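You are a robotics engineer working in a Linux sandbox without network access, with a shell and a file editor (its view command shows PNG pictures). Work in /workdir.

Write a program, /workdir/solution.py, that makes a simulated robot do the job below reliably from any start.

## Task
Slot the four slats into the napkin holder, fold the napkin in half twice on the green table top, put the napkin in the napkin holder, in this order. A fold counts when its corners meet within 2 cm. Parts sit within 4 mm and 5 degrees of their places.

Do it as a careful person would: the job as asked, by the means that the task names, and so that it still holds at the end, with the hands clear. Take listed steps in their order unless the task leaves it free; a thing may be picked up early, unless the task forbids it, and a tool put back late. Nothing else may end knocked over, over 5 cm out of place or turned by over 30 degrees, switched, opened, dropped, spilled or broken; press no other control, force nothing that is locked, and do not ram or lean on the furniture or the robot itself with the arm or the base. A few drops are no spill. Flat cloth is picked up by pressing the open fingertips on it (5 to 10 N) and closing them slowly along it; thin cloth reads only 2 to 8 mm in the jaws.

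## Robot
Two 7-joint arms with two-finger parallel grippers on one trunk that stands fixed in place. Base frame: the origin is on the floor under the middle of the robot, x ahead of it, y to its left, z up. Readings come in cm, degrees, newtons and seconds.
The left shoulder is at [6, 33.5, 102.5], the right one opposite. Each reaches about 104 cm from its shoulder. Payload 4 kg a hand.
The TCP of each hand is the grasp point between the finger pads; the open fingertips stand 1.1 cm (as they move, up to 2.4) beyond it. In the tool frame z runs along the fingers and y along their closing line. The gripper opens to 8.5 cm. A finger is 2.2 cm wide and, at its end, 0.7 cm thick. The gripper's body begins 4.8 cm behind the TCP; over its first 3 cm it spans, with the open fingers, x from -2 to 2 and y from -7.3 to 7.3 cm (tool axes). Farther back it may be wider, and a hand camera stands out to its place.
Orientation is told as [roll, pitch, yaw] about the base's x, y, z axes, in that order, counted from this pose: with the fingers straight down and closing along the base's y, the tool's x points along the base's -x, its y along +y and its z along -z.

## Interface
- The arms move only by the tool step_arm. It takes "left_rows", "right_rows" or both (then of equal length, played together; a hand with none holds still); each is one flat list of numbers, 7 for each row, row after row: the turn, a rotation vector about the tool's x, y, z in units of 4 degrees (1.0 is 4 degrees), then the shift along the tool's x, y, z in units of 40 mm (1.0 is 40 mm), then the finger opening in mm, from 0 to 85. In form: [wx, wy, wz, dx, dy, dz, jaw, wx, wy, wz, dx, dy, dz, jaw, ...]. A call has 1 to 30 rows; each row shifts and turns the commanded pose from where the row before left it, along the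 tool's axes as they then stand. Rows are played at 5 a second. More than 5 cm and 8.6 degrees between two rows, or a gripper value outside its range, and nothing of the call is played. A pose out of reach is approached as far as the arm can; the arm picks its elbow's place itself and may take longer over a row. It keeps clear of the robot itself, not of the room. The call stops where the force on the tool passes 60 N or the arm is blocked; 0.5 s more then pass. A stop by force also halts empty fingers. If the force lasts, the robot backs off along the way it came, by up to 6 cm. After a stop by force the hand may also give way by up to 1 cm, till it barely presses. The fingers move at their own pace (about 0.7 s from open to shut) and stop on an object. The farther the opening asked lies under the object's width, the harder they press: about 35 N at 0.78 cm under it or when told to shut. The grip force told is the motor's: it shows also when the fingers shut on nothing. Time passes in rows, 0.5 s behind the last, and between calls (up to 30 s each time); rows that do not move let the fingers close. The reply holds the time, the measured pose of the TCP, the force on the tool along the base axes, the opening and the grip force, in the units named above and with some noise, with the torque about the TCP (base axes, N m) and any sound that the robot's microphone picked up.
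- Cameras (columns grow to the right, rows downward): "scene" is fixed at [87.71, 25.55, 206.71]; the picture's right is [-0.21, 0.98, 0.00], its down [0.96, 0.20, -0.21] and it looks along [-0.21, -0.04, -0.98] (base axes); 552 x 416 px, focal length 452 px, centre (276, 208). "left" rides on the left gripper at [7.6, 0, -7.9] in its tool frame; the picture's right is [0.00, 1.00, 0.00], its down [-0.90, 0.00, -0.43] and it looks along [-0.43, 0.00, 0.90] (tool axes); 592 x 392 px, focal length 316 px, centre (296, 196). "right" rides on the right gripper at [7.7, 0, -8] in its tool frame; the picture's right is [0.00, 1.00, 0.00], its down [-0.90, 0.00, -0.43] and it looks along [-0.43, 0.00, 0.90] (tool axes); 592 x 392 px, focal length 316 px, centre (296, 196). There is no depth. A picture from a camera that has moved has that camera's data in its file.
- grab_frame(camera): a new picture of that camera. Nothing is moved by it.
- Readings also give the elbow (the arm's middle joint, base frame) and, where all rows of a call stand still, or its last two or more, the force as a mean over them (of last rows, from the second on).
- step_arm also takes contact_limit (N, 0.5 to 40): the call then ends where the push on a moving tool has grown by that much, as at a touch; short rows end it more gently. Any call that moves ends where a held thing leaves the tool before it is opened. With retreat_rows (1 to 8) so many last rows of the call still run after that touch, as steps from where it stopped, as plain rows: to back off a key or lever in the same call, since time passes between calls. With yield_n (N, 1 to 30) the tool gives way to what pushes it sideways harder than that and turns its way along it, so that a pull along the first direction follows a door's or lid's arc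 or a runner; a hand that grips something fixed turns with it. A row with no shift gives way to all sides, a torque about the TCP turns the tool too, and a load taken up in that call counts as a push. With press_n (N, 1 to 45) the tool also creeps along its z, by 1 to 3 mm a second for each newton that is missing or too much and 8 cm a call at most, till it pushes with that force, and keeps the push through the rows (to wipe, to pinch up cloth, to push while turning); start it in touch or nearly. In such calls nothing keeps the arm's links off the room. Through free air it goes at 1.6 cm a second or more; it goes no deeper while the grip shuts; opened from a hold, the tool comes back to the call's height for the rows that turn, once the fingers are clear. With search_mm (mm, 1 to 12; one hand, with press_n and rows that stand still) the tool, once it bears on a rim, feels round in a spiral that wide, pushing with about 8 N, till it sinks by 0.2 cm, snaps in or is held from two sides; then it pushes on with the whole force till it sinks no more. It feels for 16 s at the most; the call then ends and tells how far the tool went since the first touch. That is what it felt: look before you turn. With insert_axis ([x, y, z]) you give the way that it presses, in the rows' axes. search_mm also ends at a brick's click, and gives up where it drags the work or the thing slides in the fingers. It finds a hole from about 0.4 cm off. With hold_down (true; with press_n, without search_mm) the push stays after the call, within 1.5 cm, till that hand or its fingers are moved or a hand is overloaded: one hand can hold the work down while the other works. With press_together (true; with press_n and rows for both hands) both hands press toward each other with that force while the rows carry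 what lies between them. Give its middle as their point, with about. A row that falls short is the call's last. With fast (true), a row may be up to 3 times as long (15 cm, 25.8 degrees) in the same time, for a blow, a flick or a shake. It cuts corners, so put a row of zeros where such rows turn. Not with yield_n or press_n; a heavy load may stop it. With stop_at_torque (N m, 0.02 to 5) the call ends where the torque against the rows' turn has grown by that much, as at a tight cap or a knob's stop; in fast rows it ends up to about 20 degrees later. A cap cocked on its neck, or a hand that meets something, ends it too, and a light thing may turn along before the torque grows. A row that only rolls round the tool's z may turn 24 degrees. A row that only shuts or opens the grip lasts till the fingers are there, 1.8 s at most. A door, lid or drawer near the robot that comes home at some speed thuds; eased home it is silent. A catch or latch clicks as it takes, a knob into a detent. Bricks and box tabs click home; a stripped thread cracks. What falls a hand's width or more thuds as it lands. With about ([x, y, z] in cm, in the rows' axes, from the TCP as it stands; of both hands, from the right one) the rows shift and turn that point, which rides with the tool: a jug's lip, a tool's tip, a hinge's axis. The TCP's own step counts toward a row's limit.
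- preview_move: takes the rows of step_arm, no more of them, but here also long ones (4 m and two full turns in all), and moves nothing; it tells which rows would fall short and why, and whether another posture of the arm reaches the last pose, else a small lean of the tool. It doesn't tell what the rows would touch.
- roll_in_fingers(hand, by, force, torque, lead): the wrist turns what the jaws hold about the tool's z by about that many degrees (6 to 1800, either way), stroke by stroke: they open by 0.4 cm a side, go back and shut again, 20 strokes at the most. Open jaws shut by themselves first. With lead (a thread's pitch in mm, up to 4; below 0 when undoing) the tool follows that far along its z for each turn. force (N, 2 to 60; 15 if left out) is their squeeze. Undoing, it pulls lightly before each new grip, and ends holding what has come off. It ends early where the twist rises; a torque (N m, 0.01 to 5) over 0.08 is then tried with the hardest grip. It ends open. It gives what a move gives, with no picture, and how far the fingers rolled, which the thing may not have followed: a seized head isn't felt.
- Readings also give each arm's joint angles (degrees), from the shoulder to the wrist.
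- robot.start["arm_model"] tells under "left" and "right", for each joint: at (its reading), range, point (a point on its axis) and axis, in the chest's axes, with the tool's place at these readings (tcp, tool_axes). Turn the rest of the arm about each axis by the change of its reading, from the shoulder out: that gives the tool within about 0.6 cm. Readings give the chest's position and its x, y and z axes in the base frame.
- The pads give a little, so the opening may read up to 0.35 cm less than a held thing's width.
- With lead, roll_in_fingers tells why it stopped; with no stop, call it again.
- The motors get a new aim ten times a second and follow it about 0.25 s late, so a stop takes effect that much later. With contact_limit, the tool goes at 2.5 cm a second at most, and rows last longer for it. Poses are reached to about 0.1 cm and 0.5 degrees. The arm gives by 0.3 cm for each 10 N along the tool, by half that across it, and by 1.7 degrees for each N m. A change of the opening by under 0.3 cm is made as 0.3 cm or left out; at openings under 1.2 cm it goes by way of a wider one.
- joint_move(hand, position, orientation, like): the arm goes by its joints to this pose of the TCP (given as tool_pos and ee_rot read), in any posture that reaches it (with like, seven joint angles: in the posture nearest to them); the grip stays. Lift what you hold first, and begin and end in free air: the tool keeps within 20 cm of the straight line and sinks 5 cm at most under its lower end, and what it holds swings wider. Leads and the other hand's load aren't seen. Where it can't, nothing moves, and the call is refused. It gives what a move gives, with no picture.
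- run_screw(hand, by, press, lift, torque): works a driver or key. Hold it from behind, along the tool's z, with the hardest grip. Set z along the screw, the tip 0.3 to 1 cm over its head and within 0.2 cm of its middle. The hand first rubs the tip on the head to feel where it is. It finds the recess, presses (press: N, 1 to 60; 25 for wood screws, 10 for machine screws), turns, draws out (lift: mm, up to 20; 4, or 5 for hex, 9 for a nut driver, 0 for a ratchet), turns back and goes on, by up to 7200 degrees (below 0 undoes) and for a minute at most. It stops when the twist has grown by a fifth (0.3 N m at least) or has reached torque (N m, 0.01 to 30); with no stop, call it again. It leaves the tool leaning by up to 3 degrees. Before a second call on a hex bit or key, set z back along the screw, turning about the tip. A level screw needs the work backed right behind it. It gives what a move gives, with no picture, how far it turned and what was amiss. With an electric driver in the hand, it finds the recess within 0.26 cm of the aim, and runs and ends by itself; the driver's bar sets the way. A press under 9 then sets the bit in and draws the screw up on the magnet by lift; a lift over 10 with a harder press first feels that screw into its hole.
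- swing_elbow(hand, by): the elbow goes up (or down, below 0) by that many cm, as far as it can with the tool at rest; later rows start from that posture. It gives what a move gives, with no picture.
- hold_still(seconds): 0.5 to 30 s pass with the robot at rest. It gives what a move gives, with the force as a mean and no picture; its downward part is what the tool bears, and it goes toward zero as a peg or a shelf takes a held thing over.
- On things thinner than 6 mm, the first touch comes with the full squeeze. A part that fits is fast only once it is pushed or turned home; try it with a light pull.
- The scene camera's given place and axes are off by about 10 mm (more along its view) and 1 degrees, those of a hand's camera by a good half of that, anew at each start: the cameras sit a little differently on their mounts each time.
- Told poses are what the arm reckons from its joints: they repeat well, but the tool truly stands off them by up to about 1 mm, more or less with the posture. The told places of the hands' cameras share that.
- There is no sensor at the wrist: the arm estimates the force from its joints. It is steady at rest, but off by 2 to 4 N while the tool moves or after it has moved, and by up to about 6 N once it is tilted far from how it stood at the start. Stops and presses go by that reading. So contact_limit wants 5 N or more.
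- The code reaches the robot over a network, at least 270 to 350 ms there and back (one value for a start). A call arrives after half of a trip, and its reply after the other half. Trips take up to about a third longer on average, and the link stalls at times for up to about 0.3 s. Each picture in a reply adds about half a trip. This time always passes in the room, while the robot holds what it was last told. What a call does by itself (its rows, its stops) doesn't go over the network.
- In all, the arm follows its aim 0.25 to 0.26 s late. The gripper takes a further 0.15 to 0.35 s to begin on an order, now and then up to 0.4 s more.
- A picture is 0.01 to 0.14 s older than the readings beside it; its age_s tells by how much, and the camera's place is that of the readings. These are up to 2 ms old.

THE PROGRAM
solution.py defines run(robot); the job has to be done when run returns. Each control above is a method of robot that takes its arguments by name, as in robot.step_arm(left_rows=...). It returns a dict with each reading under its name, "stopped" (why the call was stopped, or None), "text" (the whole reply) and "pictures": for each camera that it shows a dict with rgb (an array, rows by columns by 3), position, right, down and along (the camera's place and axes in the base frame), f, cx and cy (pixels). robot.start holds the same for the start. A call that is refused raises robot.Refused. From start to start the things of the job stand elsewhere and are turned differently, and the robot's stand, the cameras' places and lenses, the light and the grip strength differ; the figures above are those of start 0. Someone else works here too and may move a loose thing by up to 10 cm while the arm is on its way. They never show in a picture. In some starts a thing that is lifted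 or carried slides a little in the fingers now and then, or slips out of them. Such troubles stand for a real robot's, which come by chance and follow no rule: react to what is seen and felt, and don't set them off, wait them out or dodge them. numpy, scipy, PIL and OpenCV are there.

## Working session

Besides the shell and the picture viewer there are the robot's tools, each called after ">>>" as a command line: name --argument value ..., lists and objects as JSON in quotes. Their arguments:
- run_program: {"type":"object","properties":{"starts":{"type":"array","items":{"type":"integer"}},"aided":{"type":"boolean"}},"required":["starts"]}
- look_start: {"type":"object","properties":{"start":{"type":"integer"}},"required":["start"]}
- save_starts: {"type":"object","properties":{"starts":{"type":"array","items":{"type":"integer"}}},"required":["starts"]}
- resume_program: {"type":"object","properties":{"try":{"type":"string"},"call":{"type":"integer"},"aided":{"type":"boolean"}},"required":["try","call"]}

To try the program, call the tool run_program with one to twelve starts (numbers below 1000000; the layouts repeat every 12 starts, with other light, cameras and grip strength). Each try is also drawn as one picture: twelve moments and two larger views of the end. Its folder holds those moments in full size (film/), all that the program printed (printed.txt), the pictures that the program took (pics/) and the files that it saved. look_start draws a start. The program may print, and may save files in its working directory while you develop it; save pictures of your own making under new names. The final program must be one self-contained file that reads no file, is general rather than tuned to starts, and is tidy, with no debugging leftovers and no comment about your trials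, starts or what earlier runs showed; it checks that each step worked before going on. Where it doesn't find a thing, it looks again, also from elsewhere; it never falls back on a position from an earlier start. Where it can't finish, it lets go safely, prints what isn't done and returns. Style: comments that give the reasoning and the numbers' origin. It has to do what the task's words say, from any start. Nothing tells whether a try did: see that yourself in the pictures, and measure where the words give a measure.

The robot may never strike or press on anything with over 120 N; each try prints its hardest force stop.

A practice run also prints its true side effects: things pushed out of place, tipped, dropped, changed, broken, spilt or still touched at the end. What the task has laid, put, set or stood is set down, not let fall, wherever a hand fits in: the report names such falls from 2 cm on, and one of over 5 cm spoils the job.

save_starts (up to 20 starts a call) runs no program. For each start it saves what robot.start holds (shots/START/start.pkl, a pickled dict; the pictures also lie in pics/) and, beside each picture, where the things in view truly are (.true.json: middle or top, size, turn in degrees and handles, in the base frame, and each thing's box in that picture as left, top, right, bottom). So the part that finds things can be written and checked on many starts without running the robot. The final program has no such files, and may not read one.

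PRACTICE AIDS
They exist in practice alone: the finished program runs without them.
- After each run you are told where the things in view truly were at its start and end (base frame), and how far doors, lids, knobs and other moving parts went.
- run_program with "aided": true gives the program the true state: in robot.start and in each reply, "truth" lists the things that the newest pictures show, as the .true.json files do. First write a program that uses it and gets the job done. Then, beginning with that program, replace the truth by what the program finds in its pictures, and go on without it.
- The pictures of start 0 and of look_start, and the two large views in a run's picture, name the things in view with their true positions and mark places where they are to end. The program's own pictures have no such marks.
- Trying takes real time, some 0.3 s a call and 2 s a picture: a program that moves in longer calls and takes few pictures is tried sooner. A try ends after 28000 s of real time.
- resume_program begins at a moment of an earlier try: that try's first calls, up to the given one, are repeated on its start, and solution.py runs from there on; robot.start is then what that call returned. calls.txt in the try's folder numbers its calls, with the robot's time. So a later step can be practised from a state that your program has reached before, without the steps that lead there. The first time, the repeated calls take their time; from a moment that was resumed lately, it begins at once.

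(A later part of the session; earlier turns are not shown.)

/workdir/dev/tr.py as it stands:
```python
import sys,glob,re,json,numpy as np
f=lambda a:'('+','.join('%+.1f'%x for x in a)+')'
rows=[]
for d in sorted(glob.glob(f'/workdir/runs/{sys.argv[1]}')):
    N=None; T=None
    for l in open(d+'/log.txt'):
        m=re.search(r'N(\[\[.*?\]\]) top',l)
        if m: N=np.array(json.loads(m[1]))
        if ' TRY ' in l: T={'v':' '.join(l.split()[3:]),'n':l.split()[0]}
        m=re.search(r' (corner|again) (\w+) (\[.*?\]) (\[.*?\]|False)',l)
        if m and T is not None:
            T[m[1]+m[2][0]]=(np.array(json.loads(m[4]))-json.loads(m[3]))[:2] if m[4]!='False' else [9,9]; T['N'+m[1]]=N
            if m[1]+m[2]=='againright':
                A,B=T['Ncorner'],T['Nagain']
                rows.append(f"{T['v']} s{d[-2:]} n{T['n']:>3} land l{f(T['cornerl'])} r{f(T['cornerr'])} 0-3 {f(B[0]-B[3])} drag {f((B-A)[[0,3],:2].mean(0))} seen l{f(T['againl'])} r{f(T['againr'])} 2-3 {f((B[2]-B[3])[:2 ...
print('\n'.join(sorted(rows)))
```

>>> run_program --starts '[12,13,19,21]' --aided true

```text
start 12: the program ran to its end; ended at 465 s after 224 calls; force stops 0; side effects: none; picture: runs/026_start12/film.png
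truly, at the start (base frame, cm): napkin holder middle [66.6, -10.3, 76.1], turned -163.0 degrees; side slat middle [60.1, 56.7, 76.6], turned -126.0 degrees; side slat middle [62.8, 54.7, 76.6], turned -126.0 degrees; side slat middle [65.6, 52.7, 76.6], turned -126.0 degrees; side slat middle [68.3, 50.7, 76.6], turned -126.0 degrees; napkin middle [67.0, 25.1, 74.0], its own corners [[51.0, 42.4, 74.1], [50.0, 10.1, 74.1], [82.2, 8.5, 74.1], [83.2, 40.8, 74.1]], 100% lying open; green table top top [79.8, 25.0, 74.0], turned -90.0 degrees; napkin holder top [66.6, -10.3, 75.0], turned -163.0 degrees; slotted block middle [64.2, 53.7, 74.9], turned -126.0 degrees
truly, at the end (base frame, cm): napkin holder middle [66.6, -10.3, 76.1], turned -163.0 degrees; side slat middle [60.1, 56.7, 76.6], turned -126.0 degrees; side slat middle [62.8, 54.7, 76.6], turned -126.0 degrees; side slat middle [65.6, 52.7, 76.6], turned -126.0 degrees; side slat middle [68.3, 50.7, 76.6], turned -126.0 degrees; napkin middle [64.7, -11.0, 75.5], its own corners [[55.9, -5.9, 75.1], [56.2, -6.1, 75.3], [56.1, -5.6, 75.1], [56.5, -7.0, 75.3]], 25% lying open; green table top top [79.8, 25.0, 74.0], turned -90.0 degrees; napkin holder top [66.6, -10.3, 75.0], turned -163.0 degrees; blue cased muffin middle [48.3, -61.5, 77.1], turned -129.0 degrees; red cased muffin middle [48.3, -69.5, 77.1], turned 106.0 degrees; green cased muffin middle [56.3, -61.5, 77.1], turned 12.0 degrees; blue cased muffin middle [56.3, -69.5, 77.1], turned -113.0 degrees; green cased muffin middle [64.3, -61.5, 77.1], turned -160.0 degrees; muffin board middle [60.3, -69.5, 74.4], turned -90.0 degrees; slotted block middle [64.2, 53.7, 74.9], turned -126.0 degrees; red cased muffin middle [64.3, -69.5, 77.1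], turned 90.0 degrees

start 13: the program ran to its end; ended at 477 s after 231 calls; force stops 0; side effects: none; picture: runs/026_start13/film.png
truly, at the start (base frame, cm): napkin holder middle [68.3, -7.4, 76.1], turned 18.0 degrees; side slat middle [57.0, 60.3, 76.6], turned -104.0 degrees; side slat middle [60.3, 59.5, 76.6], turned -104.0 degrees; side slat middle [63.6, 58.7, 76.6], turned -104.0 degrees; side slat middle [66.9, 57.9, 76.6], turned -104.0 degrees; napkin middle [74.6, 28.8, 74.0], its own corners [[58.4, 45.9, 74.1], [57.7, 13.6, 74.1], [90.0, 12.3, 74.1], [90.6, 44.6, 74.1]], 100% lying open; green table top top [79.8, 30.0, 74.0], turned -90.0 degrees; napkin holder top [68.3, -7.4, 75.0], turned 18.0 degrees; slotted block middle [62.0, 59.1, 74.9], turned -104.0 degrees
truly, at the end (base frame, cm): napkin holder middle [68.3, -7.4, 76.1], turned 18.0 degrees; side slat middle [57.0, 60.3, 76.6], turned -104.0 degrees; side slat middle [60.3, 59.5, 76.6], turned -104.0 degrees; side slat middle [63.6, 58.7, 76.6], turned -104.0 degrees; side slat middle [66.9, 57.9, 76.6], turned -104.0 degrees; napkin middle [66.0, -9.5, 75.7], its own corners [[57.9, -3.7, 76.9], [57.3, -4.5, 77.8], [56.9, -4.0, 76.3], [58.9, -5.3, 76.7]], 25% lying open; green table top top [79.8, 30.0, 74.0], turned -90.0 degrees; napkin holder top [68.3, -7.4, 75.0], turned 18.0 degrees; blue cased muffin middle [48.3, -56.5, 77.1], turned -129.0 degrees; red cased muffin middle [48.3, -64.5, 77.1], turned 106.0 degrees; green cased muffin middle [56.3, -56.5, 77.1], turned 12.0 degrees; muffin board middle [60.3, -64.5, 74.4], turned -90.0 degrees; slotted block middle [62.0, 59.1, 74.9], turned -104.0 degrees

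start 19: the program ran to its end; ended at 441 s after 223 calls; force stops 0; side effects: none; picture: runs/026_start19/film.png
truly, at the start (base frame, cm): napkin holder middle [74.7, -11.8, 76.1], turned 75.0 degrees; side slat middle [63.4, 54.6, 76.6], turned -97.0 degrees; side slat middle [66.8, 54.1, 76.6], turned -97.0 degrees; side slat middle [70.2, 53.7, 76.6], turned -97.0 degrees; side slat middle [73.5, 53.3, 76.6], turned -97.0 degrees; napkin middle [67.2, 26.1, 74.0], its own corners [[51.0, 43.3, 74.1], [50.3, 11.0, 74.1], [82.6, 9.7, 74.1], [83.2, 42.0, 74.1]], 100% lying open; green table top top [79.8, 25.0, 74.0], turned -90.0 degrees; napkin holder top [74.7, -11.8, 75.0], turned 75.0 degrees; slotted block middle [68.5, 53.9, 74.9], turned -97.0 degrees
truly, at the end (base frame, cm): napkin holder middle [74.7, -11.8, 76.1], turned 75.0 degrees; side slat middle [63.4, 54.6, 76.6], turned -97.0 degrees; side slat middle [66.8, 54.1, 76.6], turned -97.0 degrees; side slat middle [70.2, 53.7, 76.6], turned -97.0 degrees; side slat middle [73.5, 53.3, 76.6], turned -97.0 degrees; napkin middle [73.7, -11.2, 75.4], its own corners [[67.7, -1.9, 75.2], [69.8, -2.1, 75.5], [68.9, -2.0, 75.5], [68.1, -2.7, 75.4]], 26% lying open; green table top top [79.8, 25.0, 74.0], turned -90.0 degrees; napkin holder top [74.7, -11.8, 75.0], turned 75.0 degrees; blue cased muffin middle [48.3, -61.5, 77.1], turned -129.0 degrees; green cased muffin middle [56.3, -61.5, 77.1], turned 12.0 degrees; green cased muffin middle [64.3, -61.5, 77.1], turned -160.0 degrees; muffin board middle [60.3, -69.5, 74.4], turned -90.0 degrees; slotted block middle [68.5, 53.9, 74.9], turned -97.0 degrees; blue cased muffin middle [72.3, -61.5, 77.1], turned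 -176.0 degrees; green cased muffin middle [72.3, -69.5, 77.1], turned -35.0 degrees

start 21: the program ran to its end; ended at 460 s after 223 calls; force stops 0; side effects: none; picture: runs/026_start21/film.png
truly, at the start (base frame, cm): napkin holder middle [72.5, -11.8, 76.1], turned -162.0 degrees; side slat middle [57.9, 57.2, 76.6], turned -74.0 degrees; side slat middle [61.1, 58.1, 76.6], turned -74.0 degrees; side slat middle [64.4, 59.1, 76.6], turned -74.0 degrees; side slat middle [67.7, 60.0, 76.6], turned -74.0 degrees; napkin middle [70.3, 24.9, 74.0], its own corners [[53.8, 41.9, 74.1], [53.6, 9.5, 74.1], [85.9, 8.6, 74.1], [86.2, 41.0, 74.1]], 100% lying open; green table top top [79.8, 25.0, 74.0], turned -90.0 degrees; napkin holder top [72.5, -11.8, 75.0], turned -162.0 degrees; slotted block middle [62.8, 58.6, 74.9], turned -74.0 degrees
truly, at the end (base frame, cm): napkin holder middle [72.5, -11.8, 76.1], turned -162.0 degrees; side slat middle [57.9, 57.2, 76.6], turned -74.0 degrees; side slat middle [61.1, 58.1, 76.6], turned -74.0 degrees; side slat middle [64.4, 59.1, 76.6], turned -74.0 degrees; side slat middle [67.7, 60.0, 76.6], turned -74.0 degrees; napkin middle [70.5, -13.1, 75.8], its own corners [[59.0, -13.9, 76.0], [62.3, -7.4, 75.3], [62.0, -7.3, 75.2], [61.5, -8.3, 75.1]], 27% lying open; green table top top [79.8, 25.0, 74.0], turned -90.0 degrees; napkin holder top [72.5, -11.8, 75.0], turned -162.0 degrees; blue cased muffin middle [48.3, -61.5, 77.1], turned -129.0 degrees; slotted block middle [62.8, 58.6, 74.9], turned -74.0 degrees; muffin board middle [60.3, -69.5, 74.4], turned -90.0 degrees
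```

```bash
cd /workdir; python dev/cs.py '026*' | grep -v -E 'variant|seen-exp|SEEN'; python dev/tr.py '026*'
```

```text
== 026_start12
   69 fold [0.0,0.1] [0.5,0.6] top 75.7 s[17.3,33.3] t-0.5 f0.93
   78 slide [0.1,0.0] [0.5,-0.5] top 75.7 s[33.2,17.1] t-0.9 f0.92
   87 slide [0.1,0.0] [0.5,-0.5] top 75.7 s[33.3,17.1] t2.0 f0.92
   203 slide max 1.7 [[-0.1,0.2],[0.2,0.3],[0.1,0.6],[-0.1,-1.1]] top 76.3 s[16.6,17.5] t-0.6 f0.91
   223 put_away max 1.5 [[-0.3,0.2],[0.0,0.1],[-0.1,0.6],[0.3,-0.8]] top 77.3 
== 026_start13
   68 fold [-0.3,-0.1] [0.8,0.4] top 75.7 s[17.3,33.3] t-0.2 f0.92
   77 slide [0.0,0.2] [0.3,-0.8] top 75.7 s[33.0,16.9] t-0.1 f0.92
   86 slide [-0.1,0.2] [0.3,-0.8] top 75.7 s[33.2,17.0] t1.0 f0.92
   95 slide [-0.1,0.2] [0.2,-0.8] top 75.7 s[33.1,17.0] t1.8 f0.91
   211 slide max 2.5 [[1.3,0.8],[-0.6,0.4],[-0.8,0.4],[0.2,-1.5]] top 76.0 s[16.7,17.0] t-4.6 f0.92
   230 put_away max 2.4 [[0.1,0.7],[-0.5,-0.1],[-0.9,0.4],[1.1,-0.9]] top 78.5 
== 026_start19
   69 fold [0.3,-0.3] [0.1,0.8] top 75.7 s[17.1,33.1] t-0.1 f0.93
   78 slide [-0.2,-0.3] [0.7,-0.1] top 75.6 s[32.8,17.0] t0.4 f0.92
   87 slide [-0.2,-0.3] [0.7,0.0] top 75.6 s[33.0,17.1] t0.3 f0.92
   203 slide max 1.2 [[-0.2,0.4],[0.4,0.0],[-0.2,0.1],[-0.2,-0.5]] top 76.6 s[16.4,16.9] t-1.2 f0.92
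   222 put_away max 2.1 [[-0.9,0.3],[1.2,0.1],[0.3,0.2],[-0.5,-0.5]] top 77.8 
== 026_start21
   69 fold [0.7,0.5] [0.1,0.9] top 75.7 s[17.2,33.2] t-0.2 f0.92
   78 slide [0.5,-0.7] [0.8,-0.1] top 75.7 s[33.0,16.9] t-0.5 f0.92
   87 slide [0.6,-0.7] [0.8,-0.1] top 75.7 s[33.1,17.1] t1.1 f0.91
   203 slide max 1.7 [[-0.3,0.8],[0.6,-0.0],[0.1,0.0],[-0.3,-0.8]] top 76.4 s[16.4,16.8] t-0.5 f0.92
   222 put_away [-2.5,-5.6] [0.3,-0.1] [0.8,0.9] [0.5,1.0] top 78.0 
A0 R0 s12 n 96 land l(-1.4,+0.3) r(+0.5,+0.2) 0-3 (+0.9,+1.5,+0.0) drag (-1.0,+0.3) seen l(+2.6,+0.9) r(+3.9,-1.8) 2-3 (+2.5,+0.6)
A0 R0 s13 n168 land l(+0.5,-0.6) r(+2.5,-0.5) 0-3 (+1.1,+3.0,+0.0) drag (-0.3,-0.1) seen l(-0.4,+0.0) r(-0.5,+0.0) 2-3 (+2.5,+2.4)
A0 R0 s19 n128 land l(+0.3,-0.4) r(+0.5,-0.2) 0-3 (+0.6,+0.9,+0.4) drag (-0.0,+0.0) seen l(+1.3,+0.6) r(-0.0,+2.4) 2-3 (+2.0,+0.1)
A0 R0 s21 n176 land l(-0.6,-2.3) r(+2.5,-2.1) 0-3 (+0.3,+1.7,+0.8) drag (+0.2,+0.1) seen l(+1.6,+0.6) r(+3.9,+1.8) 2-3 (+1.8,+1.3)
A0 R1 s12 n160 land l(-0.5,+0.7) r(+0.8,+0.1) 0-3 (+0.1,+1.4,-0.1) drag (+0.4,-0.2) seen l(+3.0,-0.5) r(+3.6,+1.2) 2-3 (+0.8,+1.7)
A0 R1 s13 n136 land l(+0.3,-2.2) r(+3.4,+0.5) 0-3 (+1.1,+3.5,+0.0) drag (-1.2,-0.7) seen l(-0.5,+1.2) r(-1.0,+1.3) 2-3 (+2.7,+1.7)
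A0 R1 s19 n 96 land l(-0.2,-0.8) r(+0.4,-0.1) 0-3 (+0.5,+0.4,-0.1) drag (+0.2,-0.0) seen l(+2.2,+0.8) r(+1.5,+2.2) 2-3 (+1.0,-0.5)
A0 R1 s21 n144 land l(+0.1,-2.4) r(+2.9,-2.1) 0-3 (+0.4,+1.5,+0.8) drag (+0.7,-0.6) seen l(+2.7,+0.1) r(+4.0,+1.8) 2-3 (+1.5,+1.9)
A0 R2 s12 n128 land l(-0.0,+0.8) r(+1.2,+0.2) 0-3 (+0.3,+1.2,+0.0) drag (-0.3,-0.2) seen l(+2.9,-0.2) r(+3.5,+1.2) 2-3 (+1.8,+1.4)
A0 R2 s13 n104 land l(-0.2,-1.4) r(+2.9,+1.8) 0-3 (+1.7,+3.1,-0.1) drag (-0.1,-0.0) seen l(+0.6,+1.6) r(-1.3,+0.9) 2-3 (+2.0,+1.1)
A0 R2 s19 n160 land l(-0.6,-0.5) r(+0.8,-0.6) 0-3 (+0.2,+1.0,+0.0) drag (-0.3,-0.5) seen l(+2.8,-0.0) r(+3.9,-1.8) 2-3 (+1.4,+1.0)
A0 R2 s21 n112 land l(-0.7,-2.6) r(+2.9,-1.5) 0-3 (+1.1,+0.9,+0.6) drag (+0.1,-0.4) seen l(+2.5,+0.6) r(-1.1,+2.3) 2-3 (+2.0,+0.8)
A1 R0 s12 n144 land l(+0.0,+1.0) r(+0.8,+0.6) 0-3 (+0.0,+1.2,+0.0) drag (-1.4,-0.2) seen l(+2.8,-0.5) r(+3.6,+0.9) 2-3 (+2.6,+1.6)
A1 R0 s13 n120 land l(+0.7,-0.8) r(+4.5,-0.9) 0-3 (+1.1,+3.2,+0.0) drag (-0.1,+0.1) seen l(-0.1,+0.2) r(-1.6,+0.5) 2-3 (+2.1,+2.3)
A1 R0 s19 n176 land l(-0.7,+0.1) r(+0.0,+0.0) 0-3 (+0.1,+0.9,+0.2) drag (-0.5,-0.1) seen l(+2.8,-0.2) r(+3.8,-2.0) 2-3 (+1.5,+0.6)
A1 R0 s21 n128 land l(+0.2,-2.6) r(+3.1,-2.1) 0-3 (+0.6,+1.4,+0.8) drag (+0.1,+0.0) seen l(+0.5,+0.1) r(+4.0,+1.7) 2-3 (+1.6,+0.6)
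A1 R1 s12 n112 land l(+0.2,+1.3) r(+0.6,+0.7) 0-3 (+0.5,+1.2,-0.1) drag (+0.5,+0.2) seen l(+3.2,-0.0) r(+3.3,+1.7) 2-3 (+1.1,+1.1)
A1 R1 s13 n184 land l(+1.0,-1.2) r(+3.2,-1.1) 0-3 (+0.4,+2.5,+0.0) drag (-1.6,-0.8) seen l(-1.8,-0.7) r(-0.2,+0.3) 2-3 (+3.1,+2.7)
A1 R1 s19 n144 land l(-0.6,-0.4) r(-0.1,+0.2) 0-3 (+0.5,+1.1,-0.1) drag (-0.1,-0.2) seen l(+0.0,+0.8) r(+0.5,+2.6) 2-3 (+1.3,+0.5)
A1 R1 s21 n 96 land l(-0.9,-1.9) r(+1.5,-1.7) 0-3 (+1.6,+1.5,+0.7) drag (+0.2,-0.6) seen l(+2.2,+0.3) r(+4.1,+1.5) 2-3 (+1.9,+1.2)
A1 R2 s12 n176 land l(+0.1,+1.3) r(+0.8,+0.9) 0-3 (+0.0,+1.4,+0.0) drag (-0.2,-0.3) seen l(+2.7,-0.5) r(+3.9,-1.4) 2-3 (+1.4,+1.9)
A1 R2 s13 n152 land l(+0.6,-0.9) r(+2.8,-0.4) 0-3 (+1.0,+2.7,-0.1) drag (+0.4,+0.2) seen l(+0.5,+0.4) r(-0.8,-0.1) 2-3 (+1.4,+1.8)
A1 R2 s19 n112 land l(-0.4,-0.4) r(-0.2,+0.3) 0-3 (+0.6,+0.8,+0.1) drag (-0.2,+0.0) seen l(+1.7,+0.7) r(+2.0,+1.8) 2-3 (+1.4,-0.2)
A1 R2 s21 n160 land l(+0.6,-2.5) r(+3.1,-2.4) 0-3 (+0.3,+1.4,+0.8) drag (+0.4,-0.3) seen l(+2.6,+0.1) r(+4.0,+1.9) 2-3 (+1.6,+1.6)
```

```bash
cd /workdir; ls; wc -l src/*.py dev/*.py; cat src/e_napkin.py
```

```text
dev
m_hand.png
m_scene.png
pics
runs
shots
solution.py
src
start0
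z.png
z2.png
   192 src/a_head.py
   394 src/b_vision.py
   141 src/c_bench.py
   371 src/d_slats.py
   236 src/e_napkin.py
    11 src/y_run.py
    33 dev/base0.py
    85 dev/base1.py
    33 dev/c3.py
    50 dev/c4.py
    26 dev/cl.py
    24 dev/cloth1.py
    32 dev/cloth2.py
    23 dev/cs.py
    23 dev/dbg.py
    13 dev/drop.py
    58 dev/e10.py
    72 dev/e11.py
   103 dev/e12.py
    94 dev/e13.py
    32 dev/e14.py
   115 dev/e15.py
    76 dev/e16.py
    62 dev/e9.py
    15 dev/f2.py
    18 dev/fd.py
    18 dev/hem.py
    25 dev/kin.py
    42 dev/lib.py
   148 dev/m1.py
    19 dev/mm.py
    34 dev/mock.py
    14 dev/mont.py
    20 dev/reach.py
    23 dev/sh.py
    10 dev/sum2.py
    21 dev/t1.py
    16 dev/tr.py
   215 dev/v1.py
    49 dev/var.py
    78 dev/z_dev.py
  3064 total


# ---------------------------------------------------------------- napkin

X, Y = np.eye(3)[:2]


def line(start, end, pitch):
    """Points from start (left out) to end, one for each row: `pitch` cm a row sets the pace."""
    start, end = np.array(start, float), np.array(end, float)
    return list(np.linspace(start, end, math.ceil(np.linalg.norm(end - start) / pitch) + 1)[1:])


class Hem:
    """How the two hands hold the napkin's near edge. The fingers lean 33 degrees away from the robot, as far as the
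    elbows allow at the rim, and close across the cloth. A hand's lean to the side only turns its pads in their own
    plane; the left one needs that to keep its wrist bent and to leave room for the right one's camera."""
    LEAN = 33
    BITE = np.array([0.3, 0.0, 0.5])  # where the fingertips meet: the lower one just clears the rim on its way there

    def __init__(self, napkin):
        self.corners = dict(zip(HANDS, napkin.corners))
        self.middle = napkin.corners[:2].mean(0) * Y
        self.length = self.BITE[0] - napkin.corners[:2, 0].mean()
        self.hanging = napkin.sides[0] - 0.8 - self.length  # the outline's bulges and blur add 0.8 cm
        self.side = {"left": -15 if napkin.sides[1] > 24 else -25, "right": 0}
        self.offset = {}
        for hand, side in self.side.items():
            # The pads, 1.1 cm to either side, keep off the very corner, which droops most and would be doubled over.
            inset = 1.7 + self.length * abs(math.sin(math.radians(side)))
            lead = turn_by([0, -self.LEAN, 0]) @ -UP * 1.1 * abs(math.sin(math.radians(side)))
            self.offset[hand] = Y * (self.corners[hand][1] - SIDE[hand] * inset) - self.middle - lead

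    def axes(self, hand, lean=LEAN, side=0):
        return turn_by([0, -lean, 0]) @ turn_by([self.side[hand] + side, 0, 0]) @ join_axes(90)


class Folding:
    """Folds the napkin and puts it away. Places are in the rim's frame unless said otherwise."""
    PRESS = 6
    OVERHANG = (1.9, 2.2, 2.5)
    AIM = ({"left": [0.9, -0.1, 0], "right": [0.9, 0.4, 0]}, {"left": [0.2, 0.1, 0], "right": [0.2, 0.3, 0]})

    def __init__(self, bench):
        self.bench, self.arms = bench, bench.arms
        self.rim = Rim(bench.table.world([1 - bench.table.boxes[0, 1, 0], 0, 0]), bench.table.axes)
        self.napkin = None

    def tips(self, point, axes, opening=0.0):
        """The pose that has the fingertips at this point."""
        axes = self.rim.axes @ axes
        return self.rim.world(point) - axes[:, 2] * tip_reach(opening), axes, opening

    def survey(self, spot=None):
        bench, rim = self.bench, self.rim
        for attempt in range(4):
            if spot is None:
                bench.rest(*HANDS)
                points = cloth_points(bench.look("scene"), rim)
                spot = rectangle(points)[0]
            slant = math.degrees(math.atan2(spot[0] - 7, 46))
            view = bench.look_at("left", rim.world(spot - 7 * Y), 48, rim.axes[:2, 0] * slant, 90)
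            if self.napkin is None:
                self.rim = rim = fit(rim, [view], [2, 0, 0, 0, 0, 2], (20, 10, 5, 3, 2))
            points = cloth_points(view, rim)
            if points is not None:
                self.napkin = Outline(points)
                if apart(self.napkin.middle, spot) < 6:
                    return self.napkin
            spot = None if points is None else self.napkin.middle
        raise GiveUp("the napkin is not to be seen")

    def check_unmoved(self):
        """Bare table shows within the outline if the napkin was moved while the hands were on their way."""
        napkin = self.napkin
        inner = napkin.corners + 2.2 * np.array([unit(napkin.turn + a) for a in (-45, 45, 135, -135)])
        ring = np.vstack([line(a, b, 1.0) for a, b in zip(inner, np.roll(inner, 1, axis=0))])
        scene = self.bench.look("scene")
        bare = scene.shows(grow(scene.green, -1), self.rim.world(ring)).mean()
        log("bare", bare)
        if bare > 0.08:
            raise Mishap("the napkin has been moved")

    def lane(self):
        """The middle of the free stretch of table that the napkin lies in."""
        bench = self.bench
        cells, scene = bench.table_cells(1.0), bench.look("scene")
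        taken = scene.shows(grow(grow(scene.wood | scene.red, -1), 1), cells) & (bench.inside_rim(cells) > 2.5)
        taken = self.rim.local(np.vstack([cells[taken], bench.holder.world(CUBE * [12, 12, 0])]))
        taken = taken[taken[:, 0] < 36, 1]
        now = self.napkin.middle[1]
        return max(now + np.arange(-12, 12.1, 0.25), key=lambda y: min(np.abs(taken - y).min(), 20) - 0.01 * y)

    def slide(self, start, end, heading, turn):
        bench, arms = self.bench, self.arms
        bench.go({"left": [self.tips(start + UP * z, join_axes(heading), 8.5) for z in (8, 3)]})
        bench.go({"left": [self.tips(start + UP * 0.5, join_axes(heading), 8.5)]}, 1.0)
        self.check_unmoved()
        arms.grip(["left"], *[8.5] * 6, press_n=self.PRESS)
        depth = arms.pose("left")[0][2] - self.tips(start, join_axes(heading), 8.5)[0][2]
        way = [self.tips(key[:3] + UP * depth, join_axes(heading + key[3] * 5), 8.5)
               for key in line([*start, 0], [*end, turn / 5], 0.8)]
        arms.move("left", *way, way[-1], press_n=self.PRESS)
        bench.go({"left": [self.tips(end + UP * z, join_axes(heading + turn), 8.5) for z in (1.5, 4, 9)]})

    def to_rim(self, lane, overhang):
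        flat = self.napkin
        for _ in range(3):
            left, right = self.napkin.corners[:2]
            edge, turn = (left + right) / 2, azimuth_of(left - right) - 90
            goal = np.array([-overhang, edge[1] + np.clip(lane - edge[1], -2, 2) if flat.sides[0] > 24 else lane, 0])
            self.slide(edge + unit(turn) * 5, goal + 5 * X, turn, -turn)
            napkin = self.survey(self.napkin.middle + goal - edge)
            before, after = flat.corners[2:], napkin.corners[2:]
            turned = turn_z(azimuth_of(after[1] - after[0]) - azimuth_of(before[1] - before[0]))
            carried = (flat.corners[:2] - before.mean(0)) @ turned.T + after.mean(0)
            log("carried", self.rim.world(carried))
            napkin.corners[:2, 0], napkin.sides = carried[:, 0], flat.sides
            if np.abs(carried[:, 0] + overhang).max() < 0.7:
                return
        raise Mishap("the napkin does not come to the table's edge")

    def scoop(self):
        bench, arms, hem = self.bench, self.arms, Hem(self.napkin)

        def pose(hand, x, z, opening):
            """With the lower fingertip that far from the bite."""
            axes = hem.axes(hand)
            return self.tips(hem.middle + hem.BITE + hem.offset[hand] + [x, 0, z] + axes[:, 1] * opening / 2, axes, opening)

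        bench.go({h: [self.tips(hem.middle + hem.offset[h] + [-4, 4 * SIDE[h], 10], hem.axes(h), 8.0)] for h in HANDS})
        self.check_unmoved()
        bench.go({h: [pose(h, -5, 3, 8.0), pose(h, -4, -2.8, 8.0), pose(h, -1.2, -2.8, 8.0)] for h in HANDS}, 2.5)
        self.peek()
        bench.go({h: [pose(h, -1.2 * k, -2.8 * k, 8.0 * k) for k in [*np.linspace(0.92, 0, 12), 0, 0, 0]] for h in HANDS})
        if min(arms.width(h) for h in HANDS) < 0.08:
            raise Mishap("the napkin is not in the fingers")
        return hem

    def peek(self):
        pass

    def bottom_corner(self, hand, expected):
        view = self.bench.look(hand)
        x, y = np.mgrid[-5:5:0.1, -4:4:0.1]
        cells = expected + np.dstack([x, y, 0.1 + 0 * x])
        cloth = view.shows(~view.green & ~view.wood & ~view.red & ~grow(view.dark & ~view.blue, 2), self.rim.world(cells))
        found = patches(grow(grow(cloth & (cells[..., 0] > 0.7), -3), 5) & cloth, 150)
        if not found:
            return None
        cells = cells[found[0]]
        return np.mean([cells[np.argmax(cells @ [-a, b * SIDE[hand], 0])] for a, b in ((1, 0.45), (0.45, 1))], axis=0)

    def fold(self, folds, lane):
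        bench, arms, hem = self.bench, self.arms, self.scoop()
        landing = (7.5, 5.5)[folds]

        def carry(keys):
            bench.go({h: [self.tips(key + hem.offset[h], hem.axes(h)) for key in keys] for h in HANDS})

        start, lifted = hem.middle + hem.BITE, hem.middle + [3, 0, 18]
        hung, laid = np.array([[landing - 3.5, lane, hem.hanging + 2], [landing + 18, lane, hem.hanging - 17.65]])
        hover = np.array([landing + hem.length + 4, lane, 4.5])
        carry(line(start, lifted, 2) + line(lifted, hung, 2))
        arms.settle(1.0)
        self.peek()
        carry(line(hung, laid, 1.3))
        carry([laid + (hover - laid) * t + (UP - X) * 2.8 * t * (1 - t) for t in np.linspace(0.1, 1, 10)])
        ways = {}
        for hand in HANDS:
            expected = np.array([landing, lane + hem.corners[hand][1] - hem.middle[1], 0])
            corner = self.bottom_corner(hand, expected)
            log("corner", hand, self.rim.world(expected), corner is not None and self.rim.world(corner))
            corner = expected if corner is None else corner
            goal = (corner - hem.corners[hand]) * [1, 1, 0] + start + 0.3 * UP + self.AIM[folds][hand]
            ways[hand] = [self.tips(p + hem.offset[hand], hem.axes(hand))
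                          for p in [*np.linspace(hover, goal + 1.2 * UP, 6)[1:], goal + 0.6 * UP, goal]]
        bench.go(ways)
        self.peek()
        ways = {}
        for hand in HANDS:
            place, turned = arms.pose(hand)
            ways[hand] = [(place + turned[:, 1] * opening / 2 - self.rim.axes[:, 0] * back + UP * up, turned, opening)
                          for opening, back, up in [(1.6, 0, 0)] * 4 + [(2.6, 1, 0), (3.6, 2, 0), (4.6, 3, 0), (5, 4, 0), (5, 6, 1), (5, 5, 9)]]
        bench.go(ways)
        self.survey(np.array([landing + 8, lane, 0]))

    def put_away(self):
        bench, arms, holder = self.bench, self.arms, self.bench.holder
        hem = self.scoop()
        turn = wrap(azimuth_of(holder.axes[:, 0]) + 5, 90) - 5
        far, hanging = unit(turn), hem.hanging

        def poses(keys):
            ways = {h: [] for h in HANDS}
            for hand, (*point, share) in itertools.product(HANDS, keys):
                tip = point + turn_z(turn * share) @ hem.offset[hand]
                axes = turn_z(turn * share) @ hem.axes(hand, hem.LEAN - 21 * share, 7 * share)
                outward = unit(azimuth_of(tip - arms.shoulder[hand]))
                for extra in range(40):
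                    leaning = turn_by(np.cross(outward, UP) * extra) @ axes
                    pose = tip - leaning[:, 2] * tip_reach(0), leaning, 0
                    if arms.posture(hand, *pose[:2])[0] < 72:
                        break
                ways[hand].append(pose)
            return ways

        start = [*self.rim.world(hem.middle + hem.BITE), 0]
        lifted = [*self.rim.world(hem.middle + [6, 0, hanging + 7.5]), 0]
        hinge = holder.place + far * ((hanging + hem.length) / 2 - 0.3)
        over, landed = [*hinge + UP * (hanging + 6), 1], [*hinge + UP * (hanging + 0.5), 1]
        arc = [[*hinge + (UP * math.cos(a) - far * math.sin(a)) * hanging * (1 - 0.08 * math.sin(2 * a)) + UP * 0.8, 1]
               for a in np.radians(np.linspace(8, 90, 16))]
        bench.go(poses(line(start, lifted, 1.8) + line(lifted, over, 1.8)))
        arms.settle(1.0)
        self.peek()
        bench.go(poses(line(over, landed, 1.2) + arc))
        self.peek()
        now = {h: arms.pose(h) for h in HANDS}
        bench.go({h: [(place + axes[:, 1] * 0.4 - axes[:, 2] * up, axes, opening)
                      for opening, up in [(1.6, 0)] * 3 + [(2.6, 0.3), (3.6, 0.6), (3.6, 0.9), (3.6, 1.2), (4.2, 2), (5, 3), (6, 4), (6, 8), (6, 14)]]
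                  for h, (place, axes) in now.items()})

    def run(self):
        self.survey()
        lane = self.lane()
        log("lane", lane, self.rim.place, azimuth_of(self.rim.axes[:, 0]))
        self.to_rim(lane, self.OVERHANG[0])
        self.fold(0, lane)
        self.slide(self.napkin.middle, np.array([17.5, lane, 0]), 90 + self.napkin.turn, -93 - self.napkin.turn)
        self.survey(np.array([17, lane, 0]))
        self.to_rim(lane, self.OVERHANG[1])
        self.fold(1, lane - 5)
        self.to_rim(lane + 2, self.OVERHANG[2])
        self.put_away()
        self.bench.inspect_holder()
```

```bash
cd /workdir; cat src/a_head.py; cat src/y_run.py; cat dev/build.sh
```

```text
"""Slot four slats into the napkin holder, fold the napkin twice, lay it in the holder."""
import itertools
import math

import cv2
import numpy as np
from scipy.spatial.transform import Rotation

HANDS = ("left", "right")
OTHER = {"left": "right", "right": "left"}
SIDE = {"left": 1, "right": -1}
UP = np.array([0.0, 0.0, 1.0])


class Mishap(Exception):
    """A step did not work; the program looks again and goes on from what it sees."""


class GiveUp(Exception):
    """The job cannot be finished."""


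# ---------------------------------------------------------------- geometry

def unit(azimuth):
    a = math.radians(azimuth)
    return np.array([math.cos(a), math.sin(a), 0.0])


def azimuth_of(v):
    return math.degrees(math.atan2(v[1], v[0]))


def wrap(angle, period=360.0):
    return (angle + period / 2) % period - period / 2


def apart(a, b):
    """Distance seen from above."""
    return np.linalg.norm((np.asarray(a) - b)[..., :2], axis=-1)


def turn_by(rotvec):
    return cv2.Rodrigues(np.radians(np.array(rotvec, float)))[0]


def turn_z(angle):
    return turn_by([0.0, 0.0, angle])


def join_axes(heading, lean_x=0.0, lean_y=0.0):
    """Tool axes with x towards the heading and the fingers leaning from straight down towards (lean_x, lean_y)."""
    return turn_by([lean_y, -lean_x, 0.0]) @ turn_z(heading) @ np.diag([1.0, -1.0, -1.0])


def split_axes(axes):
    """The inverse of join_axes."""
    d = axes[:, 2]
    lean = d[:2] / max(np.hypot(*d[:2]), 1e-9) * math.degrees(math.acos(np.clip(-d[2], -1, 1)))
    return np.r_[azimuth_of((turn_by([lean[1], -lean[0], 0]).T @ axes)[:, 0]), lean]


def tip_reach(opening):
    """How far the fingertips stand beyond the TCP: they swing on 5.75 cm links, from 1.1 (open) to 2.4 (shut)."""
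    return math.sqrt(5.75 ** 2 - (opening / 2 - 0.55) ** 2) - 3.3


def gripper_points(opening):
    """Points on the outside of fingers, body and camera, in the tool's frame, for judging clearance."""
    y, tip = opening / 2, tip_reach(opening)
    profile = [(1.1, y, tip), (1.1, y + 0.75, tip), (1.1, y + 0.75, tip - 1.2), (1.1, y + 1.35, tip - 1.9),
               (1.35, y + 1.35, tip - 3.3), (1.35, y + 3.1, tip - 4.7), (2.0, 7.0, -6.0), (3.8, 4.0, -7.8)]
    rim = np.vstack([np.linspace(a, b, 4) for a, b in zip(profile, profile[1:])])
    camera = np.mgrid[6:9.1:1.5, -4.5:4.6:1.5, -6.5:-6].reshape(3, -1).T
    return np.vstack([rim * [x, side, 1] for x in (-1, 0, 1) for side in (-1, 1)] + [camera])


# ---------------------------------------------------------------- arms

class Arms:
    """Turns tool poses (place, axes[, opening in cm]) into rows, and tells which poses are in reach."""
    UPPER_ARM, FOREARM, HAND = 42.08, 31.43, 30.95  # lengths between the joints of the arm model

    def __init__(self, robot):
        self.robot = robot
        self.reading = robot.start
        chest = np.array(robot.start["chest position"], float)
        self.shoulder = {h: chest + [6.0, SIDE[h] * 33.5, 0.0] for h in HANDS}
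        self.jaw = {h: float(np.clip(robot.start[h + "_width"], 0, 8.5)) for h in HANDS}

    def pose(self, hand):
        turn = Rotation.from_euler("xyz", self.reading[hand + "_ee_rot"], degrees=True).as_matrix()
        return np.array(self.reading[hand + "_tool_pos"], float), turn @ np.diag([-1.0, 1.0, -1.0])

    def width(self, hand):
        return self.reading[hand + "_width"]

    def holds(self, hand):
        """Whether the shut fingers have something rigid between them."""
        return self.jaw[hand] == 0 and self.width(hand) > 0.45

    def posture(self, hand, place, axes):
        """Shoulder-to-wrist distance, the three wrist angles and the arm's azimuth, with the elbow up."""
        d = axes[:, 2]
        span = place - self.HAND * d - self.shoulder[hand]
        stretch = np.linalg.norm(span)
        cosine = (stretch ** 2 + self.FOREARM ** 2 - self.UPPER_ARM ** 2) / (2 * stretch * self.FOREARM)
        slope = math.asin(span[2] / stretch) - math.acos(max(-1.0, min(1.0, cosine)))
        azimuth = azimuth_of(span)
        forearm = unit(azimuth) * math.cos(slope) + UP * math.sin(slope)
        under = unit(azimuth) * math.sin(slope) - UP * math.cos(slope)
        bend = math.degrees(math.acos(max(-1.0, min(1.0, forearm @ d))))
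        twist = math.degrees(math.atan2(unit(azimuth + 90) @ d, under @ d))
        roll = math.degrees(math.atan2(forearm @ axes[:, 1], forearm @ axes[:, 0]))
        return stretch, bend, twist, roll, azimuth

    def margin(self, hand, place, axes, *_):
        """Room left to the nearest limit, roughly in cm; a nearly straight wrist counts as one, as it is singular."""
        stretch, bend, twist, roll, _ = self.posture(hand, place, axes)
        return min(73.4 - stretch, stretch - 26, (116 - bend) / 3, (bend - 18) / 3, (135 - abs(twist)) / 8,
                   (170 - abs(roll)) / 5)

    def angles(self, hand, place, axes):
        """Heading and lean, the heading unwound so that the last joint stays within its range on the way."""
        angles = split_axes(axes)
        *_, roll, azimuth = self.posture(hand, place, axes)
        angles[0] = azimuth + roll + wrap(angles[0] - azimuth - roll)
        return angles

    def between(self, hand, start, goal, share):
        a, b = self.angles(hand, *start[:2]), self.angles(hand, *goal[:2])
        return start[0] + (goal[0] - start[0]) * share, join_axes(*(a + (b - a) * share))

    def rows(self, ways, step):
        """Rows of at most `step` cm and 8 degrees that take the hands through their poses together."""
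        state = {h: (*self.pose(h), self.jaw[h]) for h in ways}
        rows = {h: [] for h in ways}
        for k in range(max(map(len, ways.values()))):
            goals = {h: (*way[min(k, len(way) - 1)], state[h][2])[:3] for h, way in ways.items()}
            count = 1
            for h, goal in goals.items():
                change = self.angles(h, *goal[:2]) - self.angles(h, *state[h][:2])
                count = max(count, math.ceil(np.linalg.norm(goal[0] - state[h][0]) / step - 0.02),
                            math.ceil((abs(change[0]) + np.hypot(*change[1:])) / 8 - 0.02))
            for h, goal in goals.items():
                poses = [self.between(h, state[h], goal, i / count) for i in range(count + 1)]
                for (place, axes), (next_place, next_axes) in zip(poses, poses[1:]):
                    turn = Rotation.from_matrix(axes.T @ next_axes).as_rotvec(degrees=True)
                    rows[h].append([*turn / 4, *(next_place - place) @ axes / 4, goal[2] * 10])
            state = goals
        return rows

    def play(self, rows, **options):
        """Returns whether all rows were played to their end."""
        for first in range(0, len(next(iter(rows.values()))), 30):
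            part = {h: r[first:first + 30] for h, r in rows.items()}
            flat = {h + "_rows": [float(x) for row in r for x in row] for h, r in part.items()}
            self.reading = self.robot.step_arm(**flat, **options)
            self.jaw.update({h: r[-1][6] / 10 for h, r in part.items()})
            text = self.reading["text"]
            if self.reading["stopped"] or "out of reach" in text:
                if "left the tool" in text:
                    self.settle(1.0)  # the fingers are still closing on nothing
                return False
        return True

    def follow(self, ways, step=4.0, **options):
        if min(self.margin(h, *pose) for h, way in ways.items() for pose in way) < -2:
            raise Mishap("a pose lies out of reach")
        return self.play(self.rows(ways, step), **options)

    def move(self, hand, *way, step=4.0, **options):
        return self.follow({hand: way}, step, **options)

    def grip(self, hands, *openings, **options):
        return self.play({h: [[0.0] * 6 + [w * 10] for w in openings] for h in hands}, **options)

    def settle(self, seconds=0.5):
        self.reading = self.robot.hold_still(seconds=seconds)


    def reset_posture(self, hand):
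        """Rows let the elbow drift, and can even take the wrist through its straight position. In free air, this puts
        the arm back into the posture that `margin` reckons with."""
        stretch, bend, twist, roll, azimuth = self.posture(hand, *self.pose(hand))
        joints = self.reading[hand + "_joint angles"]
        if joints[5] < 0:
            self.reading = self.robot.joint_move(
                hand=hand, position=self.reading[hand + "_tool_pos"], orientation=self.reading[hand + "_ee_rot"],
                like=[-azimuth, 25.0, 0.0, 90.0, 0.0, bend, -roll])
        elif abs(joints[4]) > 20:
            self.reading = self.robot.swing_elbow(hand=hand, by=15)

# ---------------------------------------------------------------- the job

def run(robot):
    bench = Bench(robot)
    try:
        bench.calibrate()
        Slatting(bench).run()
        bench.rest(*HANDS)
    except (GiveUp, Mishap) as reason:
        print("Not finished:", reason)
#!/bin/bash
# build.sh [dev extra files...] : no args = final
cd /workdir; cat src/[a-y]_*.py > solution.py
for f in "$@"; do cat dev/$f.py >> solution.py; done
python -c "
import sys; sys.path.insert(0,'dev'); import mock; mock.names('solution.py'); compile(open('solution.py').read(),'s','exec')"; wc -l solution.py
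```

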